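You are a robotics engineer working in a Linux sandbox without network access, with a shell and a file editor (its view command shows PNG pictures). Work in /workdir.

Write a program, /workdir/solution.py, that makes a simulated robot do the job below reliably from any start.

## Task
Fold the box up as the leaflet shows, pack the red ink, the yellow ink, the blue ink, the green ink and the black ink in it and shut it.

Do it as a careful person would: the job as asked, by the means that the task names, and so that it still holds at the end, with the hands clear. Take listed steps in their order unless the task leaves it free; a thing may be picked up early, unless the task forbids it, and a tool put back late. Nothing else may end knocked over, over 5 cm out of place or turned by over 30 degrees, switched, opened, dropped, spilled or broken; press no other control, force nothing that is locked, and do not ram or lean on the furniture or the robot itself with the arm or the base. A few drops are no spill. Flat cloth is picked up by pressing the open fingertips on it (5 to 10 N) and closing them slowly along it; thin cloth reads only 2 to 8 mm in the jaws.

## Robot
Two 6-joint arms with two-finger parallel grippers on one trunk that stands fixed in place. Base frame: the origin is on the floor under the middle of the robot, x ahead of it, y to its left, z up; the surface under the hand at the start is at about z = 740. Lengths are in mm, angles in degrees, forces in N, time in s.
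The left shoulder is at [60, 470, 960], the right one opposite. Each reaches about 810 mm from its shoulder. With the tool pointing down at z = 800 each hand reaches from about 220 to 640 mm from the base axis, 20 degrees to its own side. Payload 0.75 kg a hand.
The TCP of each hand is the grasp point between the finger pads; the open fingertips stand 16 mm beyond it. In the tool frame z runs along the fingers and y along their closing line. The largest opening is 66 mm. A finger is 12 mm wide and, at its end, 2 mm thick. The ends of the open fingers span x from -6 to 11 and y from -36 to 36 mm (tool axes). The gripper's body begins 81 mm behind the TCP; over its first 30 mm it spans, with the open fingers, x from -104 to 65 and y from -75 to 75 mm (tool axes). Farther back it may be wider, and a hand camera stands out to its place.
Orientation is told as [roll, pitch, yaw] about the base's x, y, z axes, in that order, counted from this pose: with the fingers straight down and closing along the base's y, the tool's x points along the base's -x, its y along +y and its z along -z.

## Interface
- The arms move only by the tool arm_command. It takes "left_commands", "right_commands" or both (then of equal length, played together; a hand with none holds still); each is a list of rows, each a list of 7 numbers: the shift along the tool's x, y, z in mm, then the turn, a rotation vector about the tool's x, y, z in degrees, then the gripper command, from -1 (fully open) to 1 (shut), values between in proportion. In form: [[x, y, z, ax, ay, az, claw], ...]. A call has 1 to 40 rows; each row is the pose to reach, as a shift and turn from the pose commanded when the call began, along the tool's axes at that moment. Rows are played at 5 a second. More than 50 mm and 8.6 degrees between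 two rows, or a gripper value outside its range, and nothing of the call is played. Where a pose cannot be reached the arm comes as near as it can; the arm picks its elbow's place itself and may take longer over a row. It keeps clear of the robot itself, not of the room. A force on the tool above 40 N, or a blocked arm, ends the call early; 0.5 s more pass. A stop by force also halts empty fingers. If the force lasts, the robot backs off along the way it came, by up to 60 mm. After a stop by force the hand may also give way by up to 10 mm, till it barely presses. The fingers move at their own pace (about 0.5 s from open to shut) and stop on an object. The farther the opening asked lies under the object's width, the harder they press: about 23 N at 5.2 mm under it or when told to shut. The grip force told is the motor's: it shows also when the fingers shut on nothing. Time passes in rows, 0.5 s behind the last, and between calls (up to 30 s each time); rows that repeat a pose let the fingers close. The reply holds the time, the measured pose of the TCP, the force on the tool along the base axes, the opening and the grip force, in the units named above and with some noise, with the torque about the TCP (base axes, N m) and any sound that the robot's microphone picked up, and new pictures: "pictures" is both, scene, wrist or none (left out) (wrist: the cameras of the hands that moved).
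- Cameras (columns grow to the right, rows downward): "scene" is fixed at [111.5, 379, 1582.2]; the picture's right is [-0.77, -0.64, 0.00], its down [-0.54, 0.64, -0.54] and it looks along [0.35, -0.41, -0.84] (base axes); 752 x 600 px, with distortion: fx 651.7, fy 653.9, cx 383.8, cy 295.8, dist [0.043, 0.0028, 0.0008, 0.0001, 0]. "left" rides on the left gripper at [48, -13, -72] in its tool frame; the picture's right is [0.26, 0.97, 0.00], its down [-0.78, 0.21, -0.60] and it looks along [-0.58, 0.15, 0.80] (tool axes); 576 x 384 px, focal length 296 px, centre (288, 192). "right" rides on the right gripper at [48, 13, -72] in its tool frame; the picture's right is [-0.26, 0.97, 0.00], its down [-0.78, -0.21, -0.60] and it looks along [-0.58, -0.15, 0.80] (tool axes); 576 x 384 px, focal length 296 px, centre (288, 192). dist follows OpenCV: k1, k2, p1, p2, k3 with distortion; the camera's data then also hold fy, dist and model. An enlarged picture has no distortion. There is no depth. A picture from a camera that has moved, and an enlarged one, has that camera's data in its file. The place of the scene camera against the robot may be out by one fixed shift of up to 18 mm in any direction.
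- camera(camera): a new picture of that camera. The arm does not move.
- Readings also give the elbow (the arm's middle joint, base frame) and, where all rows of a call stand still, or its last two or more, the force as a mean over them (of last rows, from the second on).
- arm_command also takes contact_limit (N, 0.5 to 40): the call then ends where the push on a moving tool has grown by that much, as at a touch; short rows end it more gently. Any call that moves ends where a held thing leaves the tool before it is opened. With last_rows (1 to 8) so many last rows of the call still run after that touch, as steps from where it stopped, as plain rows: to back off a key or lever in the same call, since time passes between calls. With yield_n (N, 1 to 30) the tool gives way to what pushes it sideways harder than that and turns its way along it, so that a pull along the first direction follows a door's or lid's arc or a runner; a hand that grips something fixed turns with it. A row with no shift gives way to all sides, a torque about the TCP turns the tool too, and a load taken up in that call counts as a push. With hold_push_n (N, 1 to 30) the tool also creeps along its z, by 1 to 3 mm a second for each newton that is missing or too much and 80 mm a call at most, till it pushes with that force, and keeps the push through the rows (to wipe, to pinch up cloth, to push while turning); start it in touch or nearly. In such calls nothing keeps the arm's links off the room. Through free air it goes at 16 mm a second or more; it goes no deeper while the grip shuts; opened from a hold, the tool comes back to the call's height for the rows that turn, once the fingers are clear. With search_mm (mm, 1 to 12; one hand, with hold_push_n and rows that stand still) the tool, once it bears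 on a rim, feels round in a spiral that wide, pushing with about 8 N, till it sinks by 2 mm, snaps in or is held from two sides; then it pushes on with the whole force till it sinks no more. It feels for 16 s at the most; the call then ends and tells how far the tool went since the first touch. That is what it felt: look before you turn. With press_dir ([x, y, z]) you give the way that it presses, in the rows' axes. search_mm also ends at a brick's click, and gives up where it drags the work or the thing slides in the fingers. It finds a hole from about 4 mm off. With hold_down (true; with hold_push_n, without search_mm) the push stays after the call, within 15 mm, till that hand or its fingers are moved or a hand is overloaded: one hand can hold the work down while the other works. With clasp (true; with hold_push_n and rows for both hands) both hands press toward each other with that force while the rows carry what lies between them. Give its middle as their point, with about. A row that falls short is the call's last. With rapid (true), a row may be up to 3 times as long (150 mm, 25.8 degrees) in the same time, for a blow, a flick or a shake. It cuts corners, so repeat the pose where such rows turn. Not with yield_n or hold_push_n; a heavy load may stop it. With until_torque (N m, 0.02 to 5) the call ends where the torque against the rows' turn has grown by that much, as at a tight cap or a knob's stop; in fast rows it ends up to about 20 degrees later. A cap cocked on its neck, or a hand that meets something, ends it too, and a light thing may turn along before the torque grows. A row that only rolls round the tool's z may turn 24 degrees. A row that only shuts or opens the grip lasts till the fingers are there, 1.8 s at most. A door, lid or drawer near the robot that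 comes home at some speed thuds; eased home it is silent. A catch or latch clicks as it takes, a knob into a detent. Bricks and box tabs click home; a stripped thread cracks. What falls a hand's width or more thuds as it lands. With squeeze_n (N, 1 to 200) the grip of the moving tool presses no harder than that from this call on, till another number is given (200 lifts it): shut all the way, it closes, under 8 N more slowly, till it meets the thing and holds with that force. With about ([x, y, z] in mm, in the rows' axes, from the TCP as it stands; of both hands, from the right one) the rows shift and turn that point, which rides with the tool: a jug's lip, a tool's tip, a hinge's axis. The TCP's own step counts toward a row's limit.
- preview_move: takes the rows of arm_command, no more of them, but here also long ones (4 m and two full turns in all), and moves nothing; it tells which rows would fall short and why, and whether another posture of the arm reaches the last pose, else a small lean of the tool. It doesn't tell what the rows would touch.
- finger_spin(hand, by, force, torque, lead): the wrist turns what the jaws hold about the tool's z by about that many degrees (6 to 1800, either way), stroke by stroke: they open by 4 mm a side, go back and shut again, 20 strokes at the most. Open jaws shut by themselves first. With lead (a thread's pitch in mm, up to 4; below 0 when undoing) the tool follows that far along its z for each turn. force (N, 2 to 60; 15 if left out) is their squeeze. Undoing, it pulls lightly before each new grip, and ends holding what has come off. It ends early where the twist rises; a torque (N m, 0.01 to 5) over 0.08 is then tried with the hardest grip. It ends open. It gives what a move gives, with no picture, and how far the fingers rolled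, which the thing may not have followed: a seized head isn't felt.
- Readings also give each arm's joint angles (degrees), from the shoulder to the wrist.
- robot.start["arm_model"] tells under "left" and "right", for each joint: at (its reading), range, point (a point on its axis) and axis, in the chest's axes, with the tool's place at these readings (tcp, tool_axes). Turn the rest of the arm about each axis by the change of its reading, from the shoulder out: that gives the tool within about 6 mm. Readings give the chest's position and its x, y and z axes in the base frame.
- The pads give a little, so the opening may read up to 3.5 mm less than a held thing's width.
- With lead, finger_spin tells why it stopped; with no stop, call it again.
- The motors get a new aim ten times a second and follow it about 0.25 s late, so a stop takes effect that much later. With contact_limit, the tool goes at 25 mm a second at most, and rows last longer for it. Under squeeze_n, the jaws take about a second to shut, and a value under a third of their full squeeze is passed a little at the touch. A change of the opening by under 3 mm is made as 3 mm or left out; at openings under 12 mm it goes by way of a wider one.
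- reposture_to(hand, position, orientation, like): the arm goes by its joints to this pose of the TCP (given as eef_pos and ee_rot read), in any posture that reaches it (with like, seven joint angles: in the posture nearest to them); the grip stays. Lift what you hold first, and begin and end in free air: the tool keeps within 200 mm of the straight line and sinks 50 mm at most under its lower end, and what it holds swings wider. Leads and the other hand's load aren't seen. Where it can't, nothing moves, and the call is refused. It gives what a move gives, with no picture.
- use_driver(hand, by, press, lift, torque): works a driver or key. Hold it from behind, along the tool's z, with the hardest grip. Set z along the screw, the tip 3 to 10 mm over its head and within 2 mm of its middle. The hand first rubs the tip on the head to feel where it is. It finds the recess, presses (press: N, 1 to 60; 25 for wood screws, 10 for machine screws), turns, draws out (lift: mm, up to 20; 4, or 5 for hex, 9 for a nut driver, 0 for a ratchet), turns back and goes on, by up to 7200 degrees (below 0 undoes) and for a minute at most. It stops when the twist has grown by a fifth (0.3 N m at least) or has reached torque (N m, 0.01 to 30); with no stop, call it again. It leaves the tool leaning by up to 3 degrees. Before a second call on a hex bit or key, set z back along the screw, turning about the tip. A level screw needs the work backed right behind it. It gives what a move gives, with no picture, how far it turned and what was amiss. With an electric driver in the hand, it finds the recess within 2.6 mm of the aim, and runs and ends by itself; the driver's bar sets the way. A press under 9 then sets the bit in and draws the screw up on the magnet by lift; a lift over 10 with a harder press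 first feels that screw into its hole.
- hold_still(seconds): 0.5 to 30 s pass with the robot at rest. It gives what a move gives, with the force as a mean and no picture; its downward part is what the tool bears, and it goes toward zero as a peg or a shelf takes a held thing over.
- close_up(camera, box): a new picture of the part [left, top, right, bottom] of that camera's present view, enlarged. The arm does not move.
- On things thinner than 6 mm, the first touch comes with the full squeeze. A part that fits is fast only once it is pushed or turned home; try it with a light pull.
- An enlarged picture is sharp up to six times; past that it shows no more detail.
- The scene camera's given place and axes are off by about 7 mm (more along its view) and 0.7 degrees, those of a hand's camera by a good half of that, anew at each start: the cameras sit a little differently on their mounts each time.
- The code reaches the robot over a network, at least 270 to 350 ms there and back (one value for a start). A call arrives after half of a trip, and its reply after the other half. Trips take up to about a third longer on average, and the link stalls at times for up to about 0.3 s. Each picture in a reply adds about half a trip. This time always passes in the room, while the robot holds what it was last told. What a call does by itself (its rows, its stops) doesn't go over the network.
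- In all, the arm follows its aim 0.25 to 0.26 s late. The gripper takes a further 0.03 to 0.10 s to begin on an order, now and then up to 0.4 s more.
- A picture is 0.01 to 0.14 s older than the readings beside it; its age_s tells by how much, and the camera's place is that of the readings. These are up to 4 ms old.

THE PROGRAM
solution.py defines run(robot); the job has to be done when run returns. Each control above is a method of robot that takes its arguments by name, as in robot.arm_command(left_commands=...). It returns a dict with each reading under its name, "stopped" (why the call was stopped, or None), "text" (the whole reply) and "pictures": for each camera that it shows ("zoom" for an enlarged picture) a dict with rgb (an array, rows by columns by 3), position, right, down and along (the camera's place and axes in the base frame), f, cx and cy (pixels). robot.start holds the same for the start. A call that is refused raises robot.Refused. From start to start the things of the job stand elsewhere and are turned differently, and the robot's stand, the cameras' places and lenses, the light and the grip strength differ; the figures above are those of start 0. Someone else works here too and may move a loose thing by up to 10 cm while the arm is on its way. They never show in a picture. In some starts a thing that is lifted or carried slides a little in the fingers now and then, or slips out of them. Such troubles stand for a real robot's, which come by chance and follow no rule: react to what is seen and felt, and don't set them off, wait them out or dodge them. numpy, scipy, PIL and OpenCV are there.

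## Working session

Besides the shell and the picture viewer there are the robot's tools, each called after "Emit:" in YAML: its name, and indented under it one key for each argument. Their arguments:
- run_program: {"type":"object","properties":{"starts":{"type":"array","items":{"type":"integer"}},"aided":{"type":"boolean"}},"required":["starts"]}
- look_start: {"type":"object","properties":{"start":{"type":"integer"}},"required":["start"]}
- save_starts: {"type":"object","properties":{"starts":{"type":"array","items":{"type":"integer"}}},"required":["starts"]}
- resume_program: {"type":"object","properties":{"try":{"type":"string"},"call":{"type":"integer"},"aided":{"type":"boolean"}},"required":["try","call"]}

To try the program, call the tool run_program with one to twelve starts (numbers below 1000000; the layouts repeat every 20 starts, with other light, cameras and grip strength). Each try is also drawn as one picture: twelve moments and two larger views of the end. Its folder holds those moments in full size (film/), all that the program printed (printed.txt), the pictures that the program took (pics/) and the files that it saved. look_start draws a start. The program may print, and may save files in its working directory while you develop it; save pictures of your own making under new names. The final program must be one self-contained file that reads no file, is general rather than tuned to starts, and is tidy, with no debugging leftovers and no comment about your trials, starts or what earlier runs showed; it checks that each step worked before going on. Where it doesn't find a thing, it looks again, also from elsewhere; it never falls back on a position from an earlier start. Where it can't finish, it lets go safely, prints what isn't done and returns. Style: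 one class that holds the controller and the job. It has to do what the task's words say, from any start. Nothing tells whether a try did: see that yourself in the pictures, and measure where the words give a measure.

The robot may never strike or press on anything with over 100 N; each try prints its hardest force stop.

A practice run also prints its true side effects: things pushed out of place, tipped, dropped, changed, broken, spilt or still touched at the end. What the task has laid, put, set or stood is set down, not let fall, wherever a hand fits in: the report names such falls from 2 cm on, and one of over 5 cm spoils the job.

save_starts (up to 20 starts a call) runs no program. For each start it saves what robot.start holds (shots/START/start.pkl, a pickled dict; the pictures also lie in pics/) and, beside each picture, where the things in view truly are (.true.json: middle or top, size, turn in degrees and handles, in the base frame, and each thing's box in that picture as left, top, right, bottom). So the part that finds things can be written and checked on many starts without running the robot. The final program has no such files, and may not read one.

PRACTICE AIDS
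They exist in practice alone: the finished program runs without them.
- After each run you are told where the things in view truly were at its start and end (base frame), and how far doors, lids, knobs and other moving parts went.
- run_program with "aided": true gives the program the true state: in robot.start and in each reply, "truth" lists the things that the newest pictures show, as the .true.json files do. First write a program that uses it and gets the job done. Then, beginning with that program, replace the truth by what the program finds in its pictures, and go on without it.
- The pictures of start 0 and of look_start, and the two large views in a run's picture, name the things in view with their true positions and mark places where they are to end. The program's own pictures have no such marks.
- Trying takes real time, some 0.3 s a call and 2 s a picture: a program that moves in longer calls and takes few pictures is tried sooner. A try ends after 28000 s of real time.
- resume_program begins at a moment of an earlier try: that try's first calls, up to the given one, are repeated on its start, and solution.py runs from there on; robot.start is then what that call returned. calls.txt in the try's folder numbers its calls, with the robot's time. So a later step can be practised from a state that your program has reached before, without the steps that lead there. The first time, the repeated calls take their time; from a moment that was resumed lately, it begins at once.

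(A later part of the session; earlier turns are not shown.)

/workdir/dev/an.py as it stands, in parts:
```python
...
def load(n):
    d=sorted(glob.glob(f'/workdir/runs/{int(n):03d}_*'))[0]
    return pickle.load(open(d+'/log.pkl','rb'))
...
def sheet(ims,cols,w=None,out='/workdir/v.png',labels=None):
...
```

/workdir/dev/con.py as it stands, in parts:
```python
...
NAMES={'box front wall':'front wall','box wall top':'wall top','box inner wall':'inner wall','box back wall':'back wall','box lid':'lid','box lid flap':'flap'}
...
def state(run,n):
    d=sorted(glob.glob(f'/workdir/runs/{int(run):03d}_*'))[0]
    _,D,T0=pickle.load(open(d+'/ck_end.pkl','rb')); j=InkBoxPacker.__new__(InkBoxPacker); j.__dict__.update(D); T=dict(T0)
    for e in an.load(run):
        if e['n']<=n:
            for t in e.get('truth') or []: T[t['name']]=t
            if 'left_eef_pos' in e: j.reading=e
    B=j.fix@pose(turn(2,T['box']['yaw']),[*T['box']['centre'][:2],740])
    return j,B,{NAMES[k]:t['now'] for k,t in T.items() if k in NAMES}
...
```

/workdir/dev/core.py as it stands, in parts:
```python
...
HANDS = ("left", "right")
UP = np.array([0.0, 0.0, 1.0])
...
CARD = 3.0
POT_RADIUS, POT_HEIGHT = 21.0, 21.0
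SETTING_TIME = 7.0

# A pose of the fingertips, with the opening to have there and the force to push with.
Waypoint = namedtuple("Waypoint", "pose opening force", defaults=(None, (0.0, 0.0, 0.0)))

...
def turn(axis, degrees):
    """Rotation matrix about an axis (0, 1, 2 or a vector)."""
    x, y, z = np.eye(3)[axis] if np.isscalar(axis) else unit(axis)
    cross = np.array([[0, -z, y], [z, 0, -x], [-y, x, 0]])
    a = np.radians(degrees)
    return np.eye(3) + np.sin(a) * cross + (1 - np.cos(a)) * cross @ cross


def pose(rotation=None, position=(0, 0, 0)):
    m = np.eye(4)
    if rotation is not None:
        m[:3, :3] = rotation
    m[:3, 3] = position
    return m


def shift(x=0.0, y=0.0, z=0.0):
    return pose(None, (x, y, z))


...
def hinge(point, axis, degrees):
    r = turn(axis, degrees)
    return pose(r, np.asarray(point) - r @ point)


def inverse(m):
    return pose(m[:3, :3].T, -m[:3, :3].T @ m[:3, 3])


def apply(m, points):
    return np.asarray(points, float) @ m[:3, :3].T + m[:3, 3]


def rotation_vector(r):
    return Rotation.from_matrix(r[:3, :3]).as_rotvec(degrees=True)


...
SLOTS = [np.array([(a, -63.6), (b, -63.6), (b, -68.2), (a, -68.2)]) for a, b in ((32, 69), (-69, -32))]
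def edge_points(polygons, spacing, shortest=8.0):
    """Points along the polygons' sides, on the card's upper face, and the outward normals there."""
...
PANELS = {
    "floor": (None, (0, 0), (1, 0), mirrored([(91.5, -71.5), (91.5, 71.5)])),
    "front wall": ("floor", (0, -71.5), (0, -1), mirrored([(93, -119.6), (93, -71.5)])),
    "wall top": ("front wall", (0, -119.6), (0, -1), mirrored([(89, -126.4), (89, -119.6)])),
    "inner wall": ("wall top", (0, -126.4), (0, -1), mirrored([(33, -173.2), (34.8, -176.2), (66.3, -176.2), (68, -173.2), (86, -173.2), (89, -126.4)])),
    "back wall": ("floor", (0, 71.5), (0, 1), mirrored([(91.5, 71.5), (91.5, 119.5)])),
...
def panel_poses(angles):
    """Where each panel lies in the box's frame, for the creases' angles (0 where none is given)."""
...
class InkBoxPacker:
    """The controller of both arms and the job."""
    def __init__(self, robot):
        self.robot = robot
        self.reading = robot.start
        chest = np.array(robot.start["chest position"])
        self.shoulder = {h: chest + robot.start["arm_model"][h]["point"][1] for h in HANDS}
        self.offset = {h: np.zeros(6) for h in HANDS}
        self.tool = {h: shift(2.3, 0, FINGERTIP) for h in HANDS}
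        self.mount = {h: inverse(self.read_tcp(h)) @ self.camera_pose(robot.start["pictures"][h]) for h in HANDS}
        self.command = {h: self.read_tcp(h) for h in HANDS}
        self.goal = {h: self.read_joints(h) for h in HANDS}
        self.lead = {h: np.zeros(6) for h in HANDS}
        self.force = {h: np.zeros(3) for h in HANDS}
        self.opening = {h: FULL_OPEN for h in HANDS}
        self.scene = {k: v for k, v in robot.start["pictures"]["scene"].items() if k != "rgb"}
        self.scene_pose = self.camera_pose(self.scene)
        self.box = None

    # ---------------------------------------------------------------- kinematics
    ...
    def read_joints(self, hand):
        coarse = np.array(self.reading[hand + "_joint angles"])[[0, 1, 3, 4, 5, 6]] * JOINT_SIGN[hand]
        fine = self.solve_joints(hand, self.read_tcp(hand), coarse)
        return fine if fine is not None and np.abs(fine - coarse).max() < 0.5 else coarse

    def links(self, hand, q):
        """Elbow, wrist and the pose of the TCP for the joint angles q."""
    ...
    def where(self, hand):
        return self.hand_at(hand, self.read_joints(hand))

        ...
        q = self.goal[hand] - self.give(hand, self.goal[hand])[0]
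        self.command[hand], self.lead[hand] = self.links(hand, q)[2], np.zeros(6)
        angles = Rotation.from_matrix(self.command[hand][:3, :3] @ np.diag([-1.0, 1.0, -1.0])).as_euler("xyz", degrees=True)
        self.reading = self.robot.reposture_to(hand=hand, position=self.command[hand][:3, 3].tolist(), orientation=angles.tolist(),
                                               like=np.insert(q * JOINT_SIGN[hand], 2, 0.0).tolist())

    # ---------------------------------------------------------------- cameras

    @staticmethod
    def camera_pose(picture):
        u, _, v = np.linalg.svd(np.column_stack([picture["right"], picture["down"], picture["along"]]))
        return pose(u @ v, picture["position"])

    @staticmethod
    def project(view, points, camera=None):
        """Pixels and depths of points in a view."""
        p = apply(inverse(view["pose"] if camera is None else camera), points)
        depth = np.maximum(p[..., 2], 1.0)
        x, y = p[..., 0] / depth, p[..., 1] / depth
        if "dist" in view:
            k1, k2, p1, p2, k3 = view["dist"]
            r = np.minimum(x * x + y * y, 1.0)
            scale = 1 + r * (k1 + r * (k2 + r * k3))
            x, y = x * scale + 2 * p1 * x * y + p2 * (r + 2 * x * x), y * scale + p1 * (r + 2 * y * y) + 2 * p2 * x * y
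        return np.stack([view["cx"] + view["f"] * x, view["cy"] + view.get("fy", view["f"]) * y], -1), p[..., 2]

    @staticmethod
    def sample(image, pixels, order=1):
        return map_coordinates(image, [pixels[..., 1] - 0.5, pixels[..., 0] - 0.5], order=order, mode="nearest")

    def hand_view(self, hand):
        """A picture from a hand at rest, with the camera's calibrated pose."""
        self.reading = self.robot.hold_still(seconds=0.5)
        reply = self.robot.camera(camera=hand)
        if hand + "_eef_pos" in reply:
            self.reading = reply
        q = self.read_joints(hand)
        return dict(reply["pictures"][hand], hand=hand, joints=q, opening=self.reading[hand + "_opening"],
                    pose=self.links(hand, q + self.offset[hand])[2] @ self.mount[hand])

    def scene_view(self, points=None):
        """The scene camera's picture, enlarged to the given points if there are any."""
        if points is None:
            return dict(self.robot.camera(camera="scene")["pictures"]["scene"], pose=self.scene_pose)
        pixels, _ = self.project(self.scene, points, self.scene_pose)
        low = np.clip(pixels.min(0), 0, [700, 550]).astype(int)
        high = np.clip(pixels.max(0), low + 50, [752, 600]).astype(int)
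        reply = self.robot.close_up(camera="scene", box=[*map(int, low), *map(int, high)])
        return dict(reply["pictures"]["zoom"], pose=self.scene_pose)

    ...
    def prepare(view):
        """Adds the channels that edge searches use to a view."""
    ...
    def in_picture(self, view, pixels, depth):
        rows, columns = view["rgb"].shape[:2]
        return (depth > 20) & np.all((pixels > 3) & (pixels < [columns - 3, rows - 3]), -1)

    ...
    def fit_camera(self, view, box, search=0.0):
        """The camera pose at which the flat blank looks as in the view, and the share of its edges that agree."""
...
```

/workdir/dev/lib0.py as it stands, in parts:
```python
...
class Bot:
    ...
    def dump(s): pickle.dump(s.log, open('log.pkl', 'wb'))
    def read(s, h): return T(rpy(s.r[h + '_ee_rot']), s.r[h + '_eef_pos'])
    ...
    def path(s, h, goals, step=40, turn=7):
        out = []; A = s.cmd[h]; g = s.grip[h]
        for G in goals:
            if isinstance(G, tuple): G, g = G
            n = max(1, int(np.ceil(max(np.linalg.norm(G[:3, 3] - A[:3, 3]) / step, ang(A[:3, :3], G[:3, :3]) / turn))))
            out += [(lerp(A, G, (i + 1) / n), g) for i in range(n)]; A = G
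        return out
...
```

View /workdir/v.png

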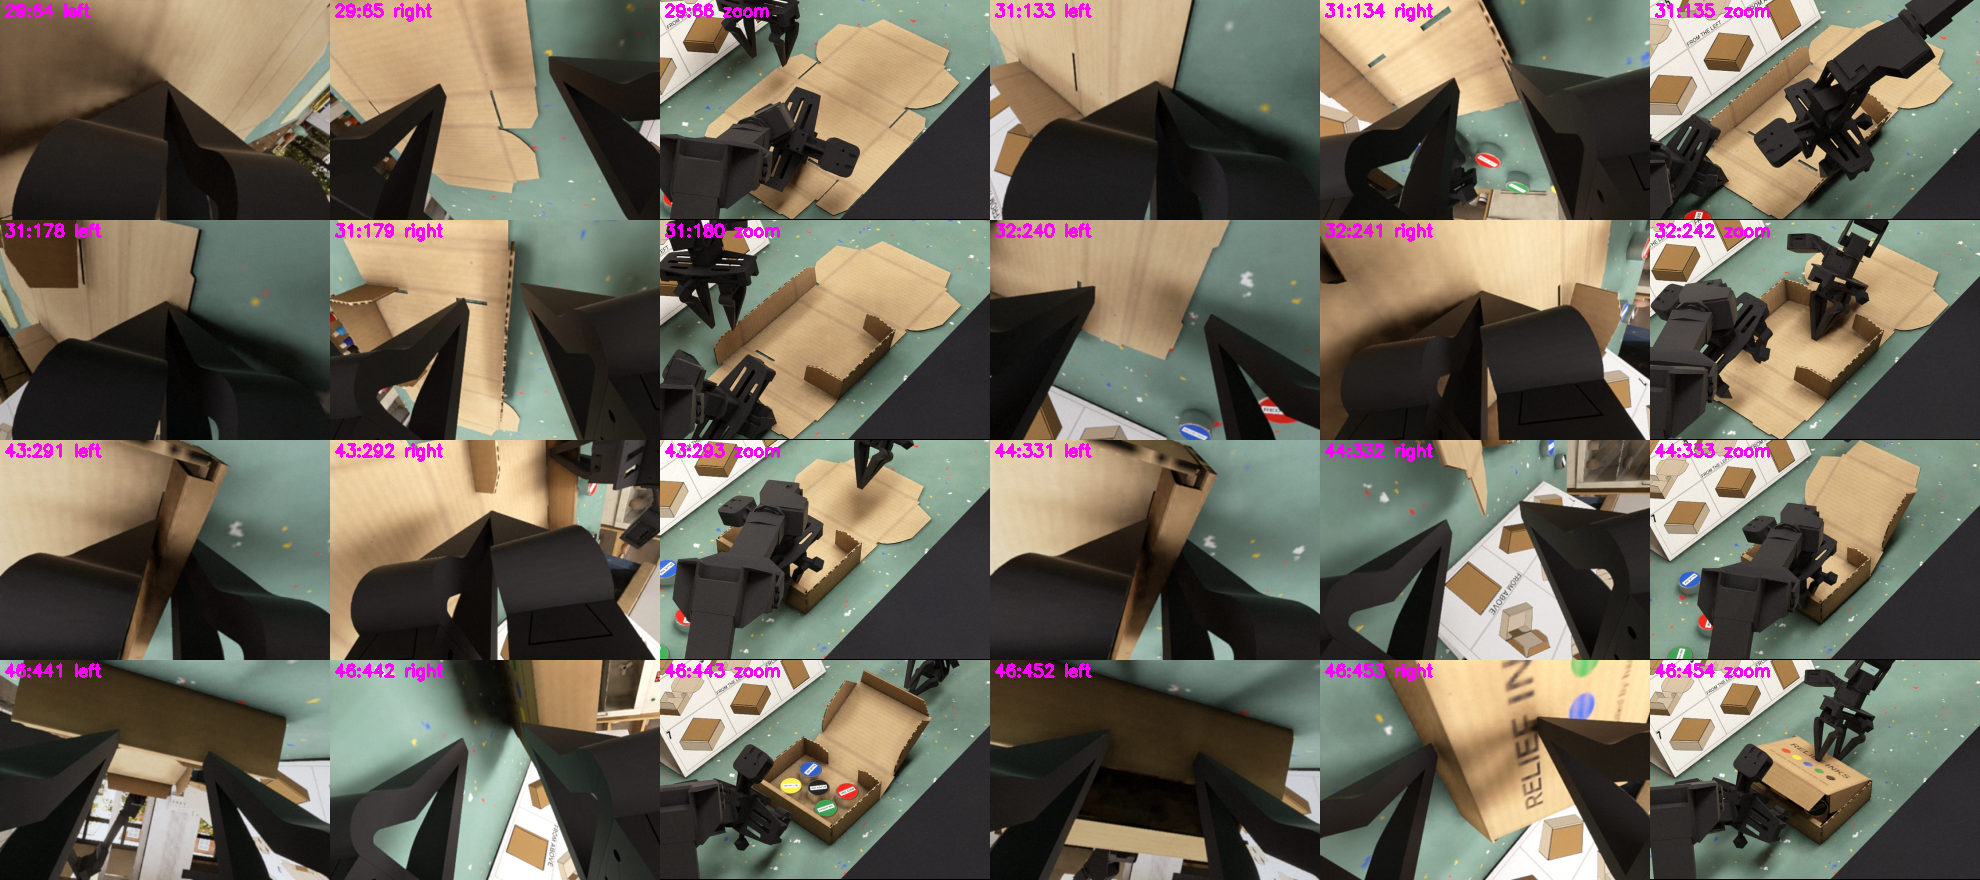

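```bash
cd /workdir/dev; cat > shots.py <<'EOF'
import sys; sys.path.insert(0,'/workdir/dev')
import pickle, json
from core import *
import an
def shot(n):
    st=pickle.load(open(f'/workdir/shots/{n}/start.pkl','rb')); T={}
    for cam in('scene','left','right'):
        t=json.load(open(f'/workdir/shots/{n}/pics/000_{cam}.true.json'))
        for o in (t if isinstance(t,list) else t.get('things',t.get('truth'))): T[o['name']]=o
    return st,T
class Still:
    def __init__(s,st): s.start=st
EOF
python -c "
from shots import *
np.set_printoptions(precision=2,suppress=True,linewidth=200)
for n in range(20):
    st,T=shot(n); out=[]
    for cam in ('scene','right'):
        im=gaussian_filter(st['pictures'][cam]['rgb'].astype(float),(1,1,0)); L=np.log(im+6); a=L[...,0]-L[...,1]; b=L[...,2]-L[...,1]; v=im.max(2)
        table=(a<-0.1)&(v>70); card=(a>0.1)&(b<-0.15)&(b>-0.5)&(v>120); rob=(v<70)&(v>25)&(a>-0.1)&(a<0.2); wh=(im.min(2)>170)&(abs(b)<0.12)
        f=lambda m:'(%5.2f %5.2f %3d)'%(np.median(a[m]),np.median(b[m]),np.median(v[m])) if m.sum()>50 else ' '*17
        out.append(' '.join(map(f,(table,card,rob,wh))))
    print('%2d'%n,' | '.join(out))
print(T.keys()); print(T['red ink']); print(T['box leaflet'])
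"

```

```text
 0 (-0.13 -0.24 154) ( 0.17 -0.33 194) ( 0.10 -0.12  46) ( 0.01 -0.08 254) | (-0.11 -0.24 135) ( 0.22 -0.41 197) ( 0.17 -0.30  31) ( 0.08 -0.12 221)
 1 (-0.13 -0.19 131) ( 0.14 -0.24 164) ( 0.09 -0.09  44) ( 0.03 -0.06 227) | (-0.15 -0.19 124) ( 0.19 -0.36 169) ( 0.11 -0.23  30) ( 0.02 -0.07 215)
 2 (-0.16 -0.16 128) ( 0.13 -0.22 153) ( 0.07 -0.03  36) ( 0.05 -0.06 214) | (-0.14 -0.19 125) ( 0.20 -0.35 190) ( 0.13 -0.24  30) ( 0.06 -0.09 221)
 3 (-0.14 -0.15 161) ( 0.15 -0.22 198) ( 0.08 -0.02  51) ( 0.05 -0.04 238) | (-0.17 -0.14 149) ( 0.14 -0.30 196) ( 0.13 -0.19  35) ( 0.03 -0.05 219)
 4 (-0.12 -0.19 176) ( 0.17 -0.34 239) ( 0.11 -0.07  55) ( 0.00 -0.04 254) | (-0.11 -0.22 101) ( 0.23 -0.37 215) ( 0.16 -0.26  29) ( 0.08 -0.09 245)
 5 (-0.14 -0.11 131) ( 0.19 -0.27 186) ( 0.08  0.02  38) ( 0.05 -0.02 223) | (-0.13 -0.16 155) ( 0.21 -0.34 208) ( 0.13 -0.21  30) ( 0.06 -0.07 238)
 6 (-0.16 -0.22 116) ( 0.14 -0.26 160) ( 0.08 -0.08  30) ( 0.04 -0.10 197) | (-0.19 -0.18 134) ( 0.15 -0.35 195) ( 0.06 -0.21  33) ( 0.00 -0.07 224)
 7 (-0.26 -0.04 167) ( 0.15 -0.33 165) (-0.07  0.12  48) (-0.06  0.01 218) | (-0.15 -0.13 150) ( 0.15 -0.27 203) ( 0.10 -0.17  30) ( 0.04 -0.04 227)
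 8 (-0.11 -0.18 125) ( 0.17 -0.23 153) ( 0.11 -0.04  35) ( 0.06 -0.08 215) |                   ( 0.31 -0.41 192) ( 0.15 -0.26  31) ( 0.13 -0.12 231)
 9 (-0.12 -0.16 137) ( 0.17 -0.22 175) ( 0.11 -0.02  45) ( 0.07 -0.07 226) | (-0.12 -0.17 147) ( 0.20 -0.34 207) ( 0.17 -0.23  34) ( 0.07 -0.08 223)
10 (-0.16 -0.10 139) ( 0.17 -0.23 160) ( 0.06  0.05  42) ( 0.05 -0.03 237) | (-0.19 -0.12 122) ( 0.16 -0.28 180) ( 0.09 -0.14  28) ( 0.03 -0.05 211)
11 (-0.17 -0.12 163) ( 0.14 -0.27 212) ( 0.05  0.02  46) ( 0.04 -0.06 224) | (-0.17 -0.10 147) ( 0.17 -0.27 211) ( 0.09 -0.13  34) ( 0.03 -0.02 237)
12 (-0.11 -0.18 119) ( 0.18 -0.24 160) ( 0.12 -0.03  36) ( 0.07 -0.08 217) | (-0.12 -0.19 117) ( 0.21 -0.36 182) ( 0.14 -0.22  27) ( 0.06 -0.09 203)
13 (-0.11 -0.25  94) ( 0.21 -0.30 175) ( 0.16 -0.14  35) ( 0.07 -0.07 210) | (-0.17 -0.19 138) ( 0.18 -0.35 201) ( 0.09 -0.21  31) ( 0.03 -0.09 218)
14 (-0.14 -0.17 146) ( 0.15 -0.24 180) ( 0.08 -0.03  39) ( 0.05 -0.08 230) | (-0.14 -0.18 142) ( 0.19 -0.34 209) ( 0.14 -0.23  31) ( 0.05 -0.09 248)
15 (-0.21 -0.08 131) ( 0.15 -0.25 180) ( 0.01  0.07  36) ( 0.01 -0.00 213) | (-0.23 -0.08 119) ( 0.14 -0.25 157) ( 0.04 -0.05  29) (-0.00 -0.00 198)
16 (-0.11 -0.19 117) ( 0.18 -0.24 159) ( 0.13 -0.07  33) ( 0.06 -0.08 211) | (-0.37  0.61 147) ( 0.29 -0.40 211) ( 0.18 -0.29  34) ( 0.08 -0.12 254)
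17 (-0.12 -0.21 115) ( 0.17 -0.26 156) ( 0.12 -0.10  37) ( 0.05 -0.09 222) | (-0.13 -0.20 125) ( 0.24 -0.39 167) ( 0.12 -0.21  31) ( 0.04 -0.09 219)
18 (-0.15 -0.17 138) ( 0.13 -0.20 173) ( 0.08 -0.02  36) ( 0.03 -0.06 251) | (-0.15 -0.15 139) ( 0.22 -0.34 179) ( 0.10 -0.08  32) ( 0.04 -0.05 230)
19 (-0.15 -0.17 141) ( 0.16 -0.33 189) ( 0.06 -0.03  46) ( 0.02 -0.05 230) | (-0.14 -0.17 124) ( 0.20 -0.35 179) ( 0.14 -0.20  31) ( 0.03 -0.05 209)
dict_keys(['box', 'red ink', 'box inside', 'yellow ink', 'blue ink', 'green ink', 'black ink', 'box right front ear', 'box right side', 'box front wall', 'box wall top', 'box right back ear', 'box inner wall', 'box back wall', 'box left front ear', 'box right lid wing'])
{'name': 'red ink', 'centre': [504.0, 146.0, 750.0], 'size': [42.0, 42.0, 21.0], 'yaw': -26.0, 'tilt': 0, 'foot_top_z': [740.0, 761.0]}Traceback (most recent call last):
  File "<string>", line 12, in <module>
    print(T.keys()); print(T['red ink']); print(T['box leaflet'])
                                                ~^^^^^^^^^^^^^^^
KeyError: 'box leaflet'
```

```bash
cd /workdir/dev; python -c "
from an import *
ims=[];lab=[]
for r,ns in ((31,(179,190)),(45,None)):
    L=load(r)
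    if ns:
        for e in L:
            if e['n'] in ns:
                for c,p in e['pictures'].items(): ims.append(p['rgb']); lab.append(f'{r}:{e[\"n\"]} {c}')
    else:
        P=[(e['n'],c,p) for e in L for c,p in e['pictures'].items()]
        print([(n,c) for n,c,p in P])
        for n,c,p in P:
            if c in ('left','right') and 370<n<420: ims.append(p['rgb']); lab.append(f'{r}:{n} {c}')
sheet(ims[:6],3,None,labels=lab)
"
```

```text
[(360, 'zoom'), (367, 'left'), (368, 'right'), (369, 'zoom'), (371, 'scene'), (375, 'left'), (376, 'scene'), (386, 'left'), (387, 'scene'), (397, 'left'), (398, 'scene'), (408, 'left'), (409, 'scene'), (419, 'left'), (420, 'scene'), (430, 'left'), (431, 'right'), (432, 'zoom'), (434, 'left'), (435, 'scene')]
```

View /workdir/v.png

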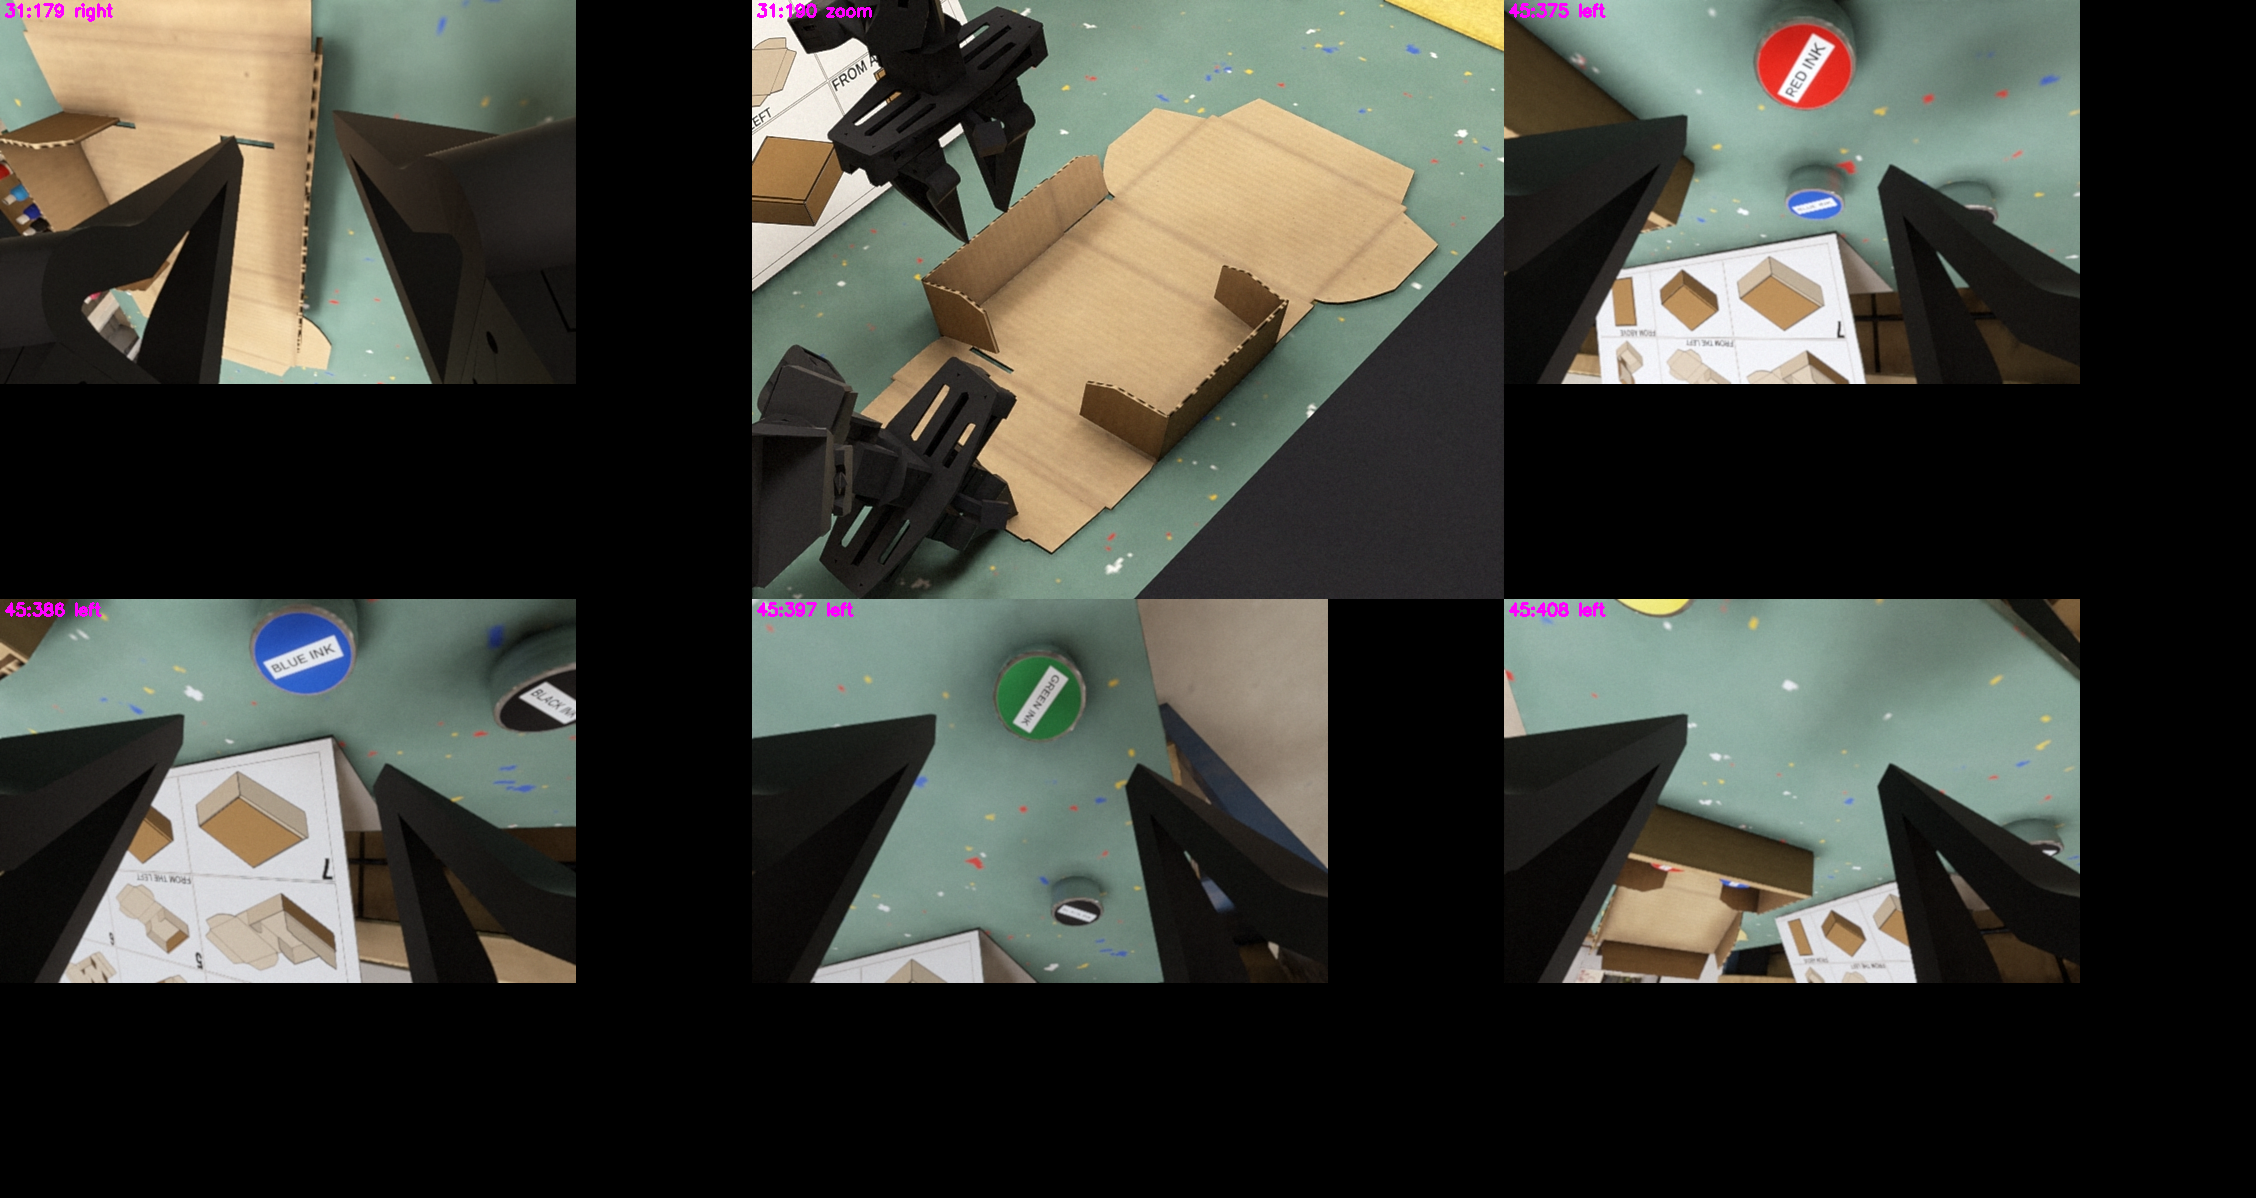

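```bash
cd /workdir/dev; cat >> parts/05_blank.py <<'EOF'


def panel_map():
    """The flat blank at one pixel to the millimetre, with each panel's number."""
    image = np.full((2 * MAP_CENTRE, 2 * MAP_CENTRE), -1, np.int16)
    for number, (_, _, _, outline) in enumerate(PANELS.values()):
        cv2.fillPoly(image, [np.round(outline + MAP_CENTRE).astype(np.int32)], number)
    return image


def panel_edges():
    """Points on all panels' edges, their outward normals, their panels and the creases they lie on (else 0)."""
    rows = []
    for number, (name, (_, _, _, outline)) in enumerate(PANELS.items()):
        points, normals = edge_points([outline] + SLOTS * (name == "floor"), 4.0, 4.5)
        points[:, 2], crease = CARD / 2, np.zeros(len(points), int)
        for other, (child, (parent, point, way, shape)) in enumerate(PANELS.items()):
            if parent and name in (parent, child):
                along = np.array([way[1], way[0]])
                crease[(np.abs((points[:, :2] - point) @ way) < 1.5) & (points[:, :2] @ along > (shape @ along).min())
                       & (points[:, :2] @ along < (shape @ along).max())] = other
        rows.append((points, normals, np.full(len(points), number), crease))
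    return [np.concatenate(column) for column in zip(*rows)]


def moved_by(name):
    """The creases that a panel hangs on."""
    return [name] + moved_by(PANELS[name][0]) if PANELS[name][0] else []


MAP_CENTRE = 300
PANEL_MAP = panel_map()
EDGE_POINTS, EDGE_NORMALS, EDGE_PANELS, EDGE_CREASES = panel_edges()
CREASES = list(PANELS)[1:]
HANGS_ON = np.array([[crease in moved_by(name) for crease in CREASES] for name in PANELS])
EOF
cat > parts/40_track.py <<'EOF'

    # ---------------------------------------------------------------- finding the box in any state of folding

    def visible_edges(self, view, box, angles):
        """The box's edge points that a camera sees: place, way out across the edge, panel, and whether card lies behind."""
        poses = box @ np.array(list(panel_poses(angles).values()))
        use = np.array([True] + [abs(angles.get(name, 0.0)) > 30 for name in CREASES])[EDGE_CREASES]
        panel, eye = EDGE_PANELS[use], view["pose"][:3, 3]
        points = np.einsum("nij,nj->ni", poses[panel, :3, :3], EDGE_POINTS[use]) + poses[panel, :3, 3]
        normals, faces = np.einsum("nij,nj->ni", poses[panel, :3, :3], EDGE_NORMALS[use]), poses[panel, :3, 2]
        distance = np.linalg.norm(points - eye, axis=1, keepdims=True)
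        out = np.cross(np.cross(faces, normals), (points - eye) / distance)
        slant = np.linalg.norm(out, axis=1, keepdims=True)
        out *= np.where((out * normals).sum(1, keepdims=True) < 0, -1, 1) / np.maximum(slant, 1e-6)
        points += faces * np.sign((out * faces).sum(1, keepdims=True)) * CARD / 2
        origins = np.einsum("pji,pj->pi", poses[:, :3, :3], eye - poses[:, :3, 3])[:, None]
        rays = ((points + out - eye) / distance) @ poses[:, :3, :3]
        lengths = (CARD / 2 - origins[..., 2]) / np.where(np.abs(rays[..., 2]) < 1e-6, 1e-6, rays[..., 2])
        cells = np.clip(origins[..., :2] + lengths[..., None] * rays[..., :2] + MAP_CENTRE + 0.5, 0, 2 * MAP_CENTRE - 1).astype(int)
        hit = (PANEL_MAP[cells[..., 1], cells[..., 0]] == np.arange(len(poses))[:, None]) & (lengths > 0)
        nearest = np.where(hit, lengths, np.inf).min(0)
        keep = (nearest > distance[:, 0] - 4.0) & (slant[:, 0] > 0.3) & self.in_picture(view, *self.project(view, points))
        return points[keep], out[keep], panel[keep], np.isfinite(nearest[keep])

    def edge_profiles(self, view, edges, reach):
        """How much the picture looks like each edge at offsets of up to `reach` mm across it; NaN where the robot hides it."""
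        points, out, _, inner = edges
        pixels = self.project(view, points)[0]
        steps = np.arange(-reach - 2.0, reach + 2.1, 0.5)
        probes = pixels[:, None] + (self.project(view, points + out)[0] - pixels)[:, None] * steps[:, None]
        card, light, hidden, table = np.moveaxis(self.lookup(view["clues"], probes), -1, 0)
        rim = (card[:, :-8] + card[:, 2:-6] - card[:, 6:-2] - card[:, 8:]) / 2
        fold = np.abs(light[:, 2:-6] - light[:, 6:-2]) / 0.3
        likeness = np.where(inner[:, None], np.maximum(rim, 0.8 * np.tanh(fold)), rim) - 0.5 * table[:, :-8]
        return steps[4:-4], np.where((hidden[:, :-8] + hidden[:, 8:] > 0.5) & (table[:, :-8] < 0.5), np.nan, likeness)

    def support(self, views, box, angles, slack=2.0):
        """For each edge point in sight, its panel and how well the pictures show it (-0.5 to 1)."""
        panels, values = [], []
        for view in views:
            edges = self.visible_edges(view, box, angles)
            likeness = self.edge_profiles(view, edges, slack)[1].max(1)
            panels.append(edges[2][~np.isnan(likeness)])
            values.append(likeness[~np.isnan(likeness)])
        return np.concatenate(panels), np.concatenate(values)

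    def search_pose(self, views, box, angles, span, swivel, step):
        """The place within `span` mm and `swivel` degrees at which the box's silhouette fits best."""
        shifts, turns = np.arange(-span, span + 0.1, step), np.arange(-swivel, swivel + 0.1, step / 3.0)
        grid = np.stack(np.meshgrid(shifts, shifts, 0.0), -1).reshape(-1, 3)
        scores = -0.01 * np.linalg.norm(grid, axis=1) - 0.03 * np.abs(turns)[:, None]
        for view in views:
            points, out, _, inner = self.visible_edges(view, box, angles)
            for way, sign in ((-0.8 * step, 1), (0.8 * step, -1)):
                probes = (points + way * out)[~inner][::max(2, int(step / 2))]
                for row, angle in enumerate(turns if len(probes) else ()):
                    clues = self.lookup(view["clues"], self.project(view, apply(hinge(box[:3, 3], 2, angle), probes) + grid[:, None])[0])
                    scores[row] += sign * (clues[..., 0] - clues[..., 3]).sum(1)
        row, column = np.unravel_index(scores.argmax(), scores.shape)
        return shift(*grid[column]) @ hinge(box[:3, 3], 2, turns[row]) @ box

    def search_angle(self, views, box, angles, name, low, high):
        """The angle of one crease at which the pictures show the box best."""
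        options = np.arange(low, high, 2.0 if name in ("back wall", "lid", "front wall") else 4.0)
        scores = [(self.support(views, box, {**angles, name: a}, 2.5)[1] - 0.3).sum() - 0.03 * abs(a - angles.get(name, 0.0)) for a in options]
        return options[np.argmax(scores)]

    def refine(self, views, box, angles, reaches):
        """Fits the box's place and its creases to the edges nearby; each camera may be a little off."""
        start, first = box, np.array([angles.get(name, 0.0) for name in CREASES])
        spread = np.r_[8.0, 8.0, 3.0, np.where(first == 0, 0.3, 6.0), np.repeat([view.get("doubt", 1.5) for view in views], 3)]
        x = np.zeros(len(spread))
        for reach in reaches:
            poses = panel_poses(angles)
            axes = np.array([(box @ poses[name])[:3, :3] @ np.cross([*PANELS[name][2], 0], UP) for name in CREASES])
            pivots = np.array([apply(box @ poses[name], [*PANELS[name][1], CARD / 2]) for name in CREASES])
            rows, errors, weights = [], [], []
            for number, view in enumerate(views):
                columns = slice(3 + len(CREASES) + 3 * number, 6 + len(CREASES) + 3 * number)
                view = dict(view, pose=shift(*x[columns]) @ view["pose"])
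                points, out, panel, inner = edges = self.visible_edges(view, box, angles)
                steps, likeness = self.edge_profiles(view, edges, reach)
                likeness = np.nan_to_num(likeness) * np.exp(-0.5 * (steps / reach) ** 2)
                peak = np.maximum(likeness - 0.8 * likeness.max(1, keepdims=True), 0) * (np.abs(steps - steps[likeness.argmax(1)][:, None]) < 2)
                row = np.zeros((len(points), len(x)))
                row[:, :2], row[:, columns] = out[:, :2], -out
                row[:, 2] = np.radians(np.cross(points - box[:3, 3], out)[:, 2])
                row[:, 3:3 + len(CREASES)] = np.radians((np.cross(points[:, None] - pivots, out[:, None]) * axes).sum(2)) * HANGS_ON[panel]
                rows.append(row)
                errors.append(peak @ steps / np.maximum(peak.sum(1), 1e-6))
                weights.append(np.clip(likeness.max(1) - 0.25, 0, 1) * np.where(inner, 0.15, 0.4))
            rows, errors, weights, change = np.vstack(rows), np.concatenate(errors), np.concatenate(weights), np.zeros(len(x))
            for _ in range(4):
                weighted = rows.T * (weights / (1 + ((errors - rows @ change) / (0.3 * reach + 0.3)) ** 2))
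                change = np.linalg.solve(weighted @ rows + np.diag(spread**-2.0), weighted @ errors - x / spread**2)
            x += change
            box = shift(x[0], x[1]) @ hinge(start[:3, 3], 2, x[2]) @ start
            angles = {name: a + d for name, a, d in zip(CREASES, first, x[3:]) if a != 0}
        return box, angles

    def fit_box(self, views, box, angles, creases):
        """The box's place and angles, searching the given creases over their ranges; and the share of edges that agree."""
        box = self.search_pose(views, box, angles, 12.0, 5.0, 3.0)
        for name, (low, high) in creases.items():
            angles = {**angles, name: self.search_angle(views, box, angles, name, low, high)}
        box, angles = self.refine(views, box, angles, (6, 5, 4, 3, 3, 2, 2))
        values = self.support(views, box, angles)[1]
        return box, angles, (values > 0.35).sum() / max(len(values), 100)
EOF
python - <<'EOF'
import re
p='/workdir/dev/parts/20_cam.py'; s=open(p).read()
s=s.replace('''    def hand_view(self, hand):''','''    @staticmethod
    def lookup(image, pixels):
        """All channels of an image at pixels, given as an array of rows of points."""
        if not pixels.size:
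            return np.zeros(pixels.shape[:-1] + image.shape[2:], np.float32)
        return cv2.remap(image, np.clip(pixels - 0.5, -9, 9000).astype(np.float32), None, cv2.INTER_LINEAR, borderValue=(0, 0, 1, 0))

    def develop(self, camera, view):
        """Balances a picture's colours on the green table and marks card, table and robot in it."""
        level = np.log(gaussian_filter(view["rgb"].astype(np.float32), (0.8, 0.8, 0)) + 6.0)
        tint = level - level[..., 1:2]
        green = (tint[..., 0] < -0.06) & (tint[..., 0] > -0.35) & (np.abs(tint[..., 2] + 0.12) < 0.2) & (level[..., 1] > 4.5)
        if green.mean() > self.balance[camera][0]:
            self.balance[camera] = green.mean(), (np.median(tint[green], 0) - TABLE_TINT).astype(np.float32)
        view["level"] = level = level - self.balance[camera][1]
        red, blue, light = level[..., 0] - level[..., 1], level[..., 2] - level[..., 1], level.mean(2)
        robot = (light < 4.45) & (blue > -0.22) & (red > -0.08) | (light < 3.55)
        robot = cv2.morphologyEx(robot.astype(np.uint8), cv2.MORPH_OPEN, np.ones((7, 7)))
        if camera in HANDS:
            for side in (-1, 1):
                corners = [(x, side * (view["opening"] / 2 + y), -back) for back in (0, 60)
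                           for x in (-4.8 - 0.35 * back, 4.8 + 0.3 * back) for y in (0.09 * back, 2.7 + 0.31 * back)]
                pixels = self.project(view, corners, inverse(self.tool[camera]) @ self.mount[camera])[0]
                cv2.fillConvexPoly(robot, cv2.convexHull(pixels.astype(np.int32)), 1)
        robot = cv2.dilate(robot, np.ones((5, 5)))
        card = np.clip((red + 0.08) / 0.18, 0, 1) * np.clip((-blue - 0.05) / 0.06, 0, 1) * (1 - robot)
        table = np.clip((-red - 0.06) / 0.04, 0, 1) * (light > 3.9) * (1 - robot)
        view["clues"] = np.dstack([card, light, robot, table]).astype(np.float32)
        return view

    def hand_view(self, hand):''')
open(p,'w').write(s)
p='/workdir/dev/parts/00_head.py'; s=open(p).read()
s=s.replace('''SETTING_TIME = 7.0
''','''SETTING_TIME = 7.0
# The table's colour as logarithms of red, green and blue over green.
TABLE_TINT = np.array([-0.16, 0.0, -0.13])
''')
open(p,'w').write(s)
p='/workdir/dev/parts/10_arm.py'; s=open(p).read()
s=s.replace('''        self.box = None
''','''        self.balance = {camera: (0.02, np.zeros(3, np.float32)) for camera in (*HANDS, "scene")}
        self.box, self.angles, self.inks = None, {}, {}
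''')
open(p,'w').write(s)
EOF
python build.py; cat > data11.py <<'EOF'
import sys; sys.path.insert(0,'/workdir/dev')
from core import *
import an, pickle, glob, time
from con import NAMES
np.set_printoptions(precision=1,suppress=True,linewidth=200)
def job11():
    _,D,T0=pickle.load(open('/workdir/runs/046_start11/ck_end.pkl','rb')); j=InkBoxPacker.__new__(InkBoxPacker); j.__dict__.update(D)
    j.balance={c:(0.02,np.zeros(3,np.float32)) for c in (*HANDS,'scene')}
    return j
def cases(j,runs):
    out=[]
    for r in runs:
        L=an.load(r); T={}; V=[]
        for e in L:
            for t in e.get('truth') or []: T[t['name']]=t
            if 'left_eef_pos' in e: j.reading=e
            if e['call'] not in('camera','close_up'): V=[]; continue
            for c,p in e['pictures'].items():
                if c in HANDS:
                    q=j.read_joints(c); V.append(j.develop(c,dict(p,hand=c,opening=j.reading[c+'_opening'],pose=j.links(c,q+j.offset[c])[2]@j.mount[c])))
                elif c=='zoom' and len(V)==2:
                    V.append(j.develop('scene',dict(p,pose=j.scene_pose)))
                    A={NAMES[k]:t['now'] for k,t in T.items() if k in NAMES}
                    out.append((f"{r}:{e['n']}:{e['tag']}",V,j.fix@pose(turn(2,T['box']['yaw']),[*T['box']['centre'][:2],740]),A,T['box']['tilt']))
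    return out
def draw(j,v,box,A):
    im=v['rgb'].copy(); e=j.visible_edges(v,box,A); px=j.project(v,e[0])[0]; lk=j.edge_profiles(v,e,2.0)[1].max(1)
    for p,l,i in zip(px,lk,e[3]):
        cv2.circle(im,tuple((p*8-4).astype(int)),10,(120,120,255) if np.isnan(l) else ((0,255,255) if i else (0,255,0)) if l>0.35 else (255,0,0),-1,cv2.LINE_AA,3)
    return im
EOF
python -c "
from data11 import *
j=job11(); C=cases(j,[29,31,32,43,44,45,46]); print(len(C), len(EDGE_POINTS))
n,V,B,A,_=C[0]
v=j.prepare(dict(V[2])); cam,m,q=j.fit_camera(v,B,4); print(q, (inverse(j.scene_pose)@cam)[:3,3], rotation_vector(inverse(j.scene_pose)@cam))
for c in C: c[1][2]['pose']=cam
pickle.dump((C,cam),open('/tmp/cases11.pkl','wb'))
ims=[]
for k in (1,13):
    n,V,B,A,_=C[k]
    ims+=[draw(j,v,B,A) for v in V]
ims+=[(v['clues'][...,[0,3,2]]*255).astype(np.uint8) for v in V]
an.sheet(ims,3,660)
"
```

```text
41 1388
1.0 [ 3.6  6.2 -8. ] [ 0.7 -0.2 -1. ]
```

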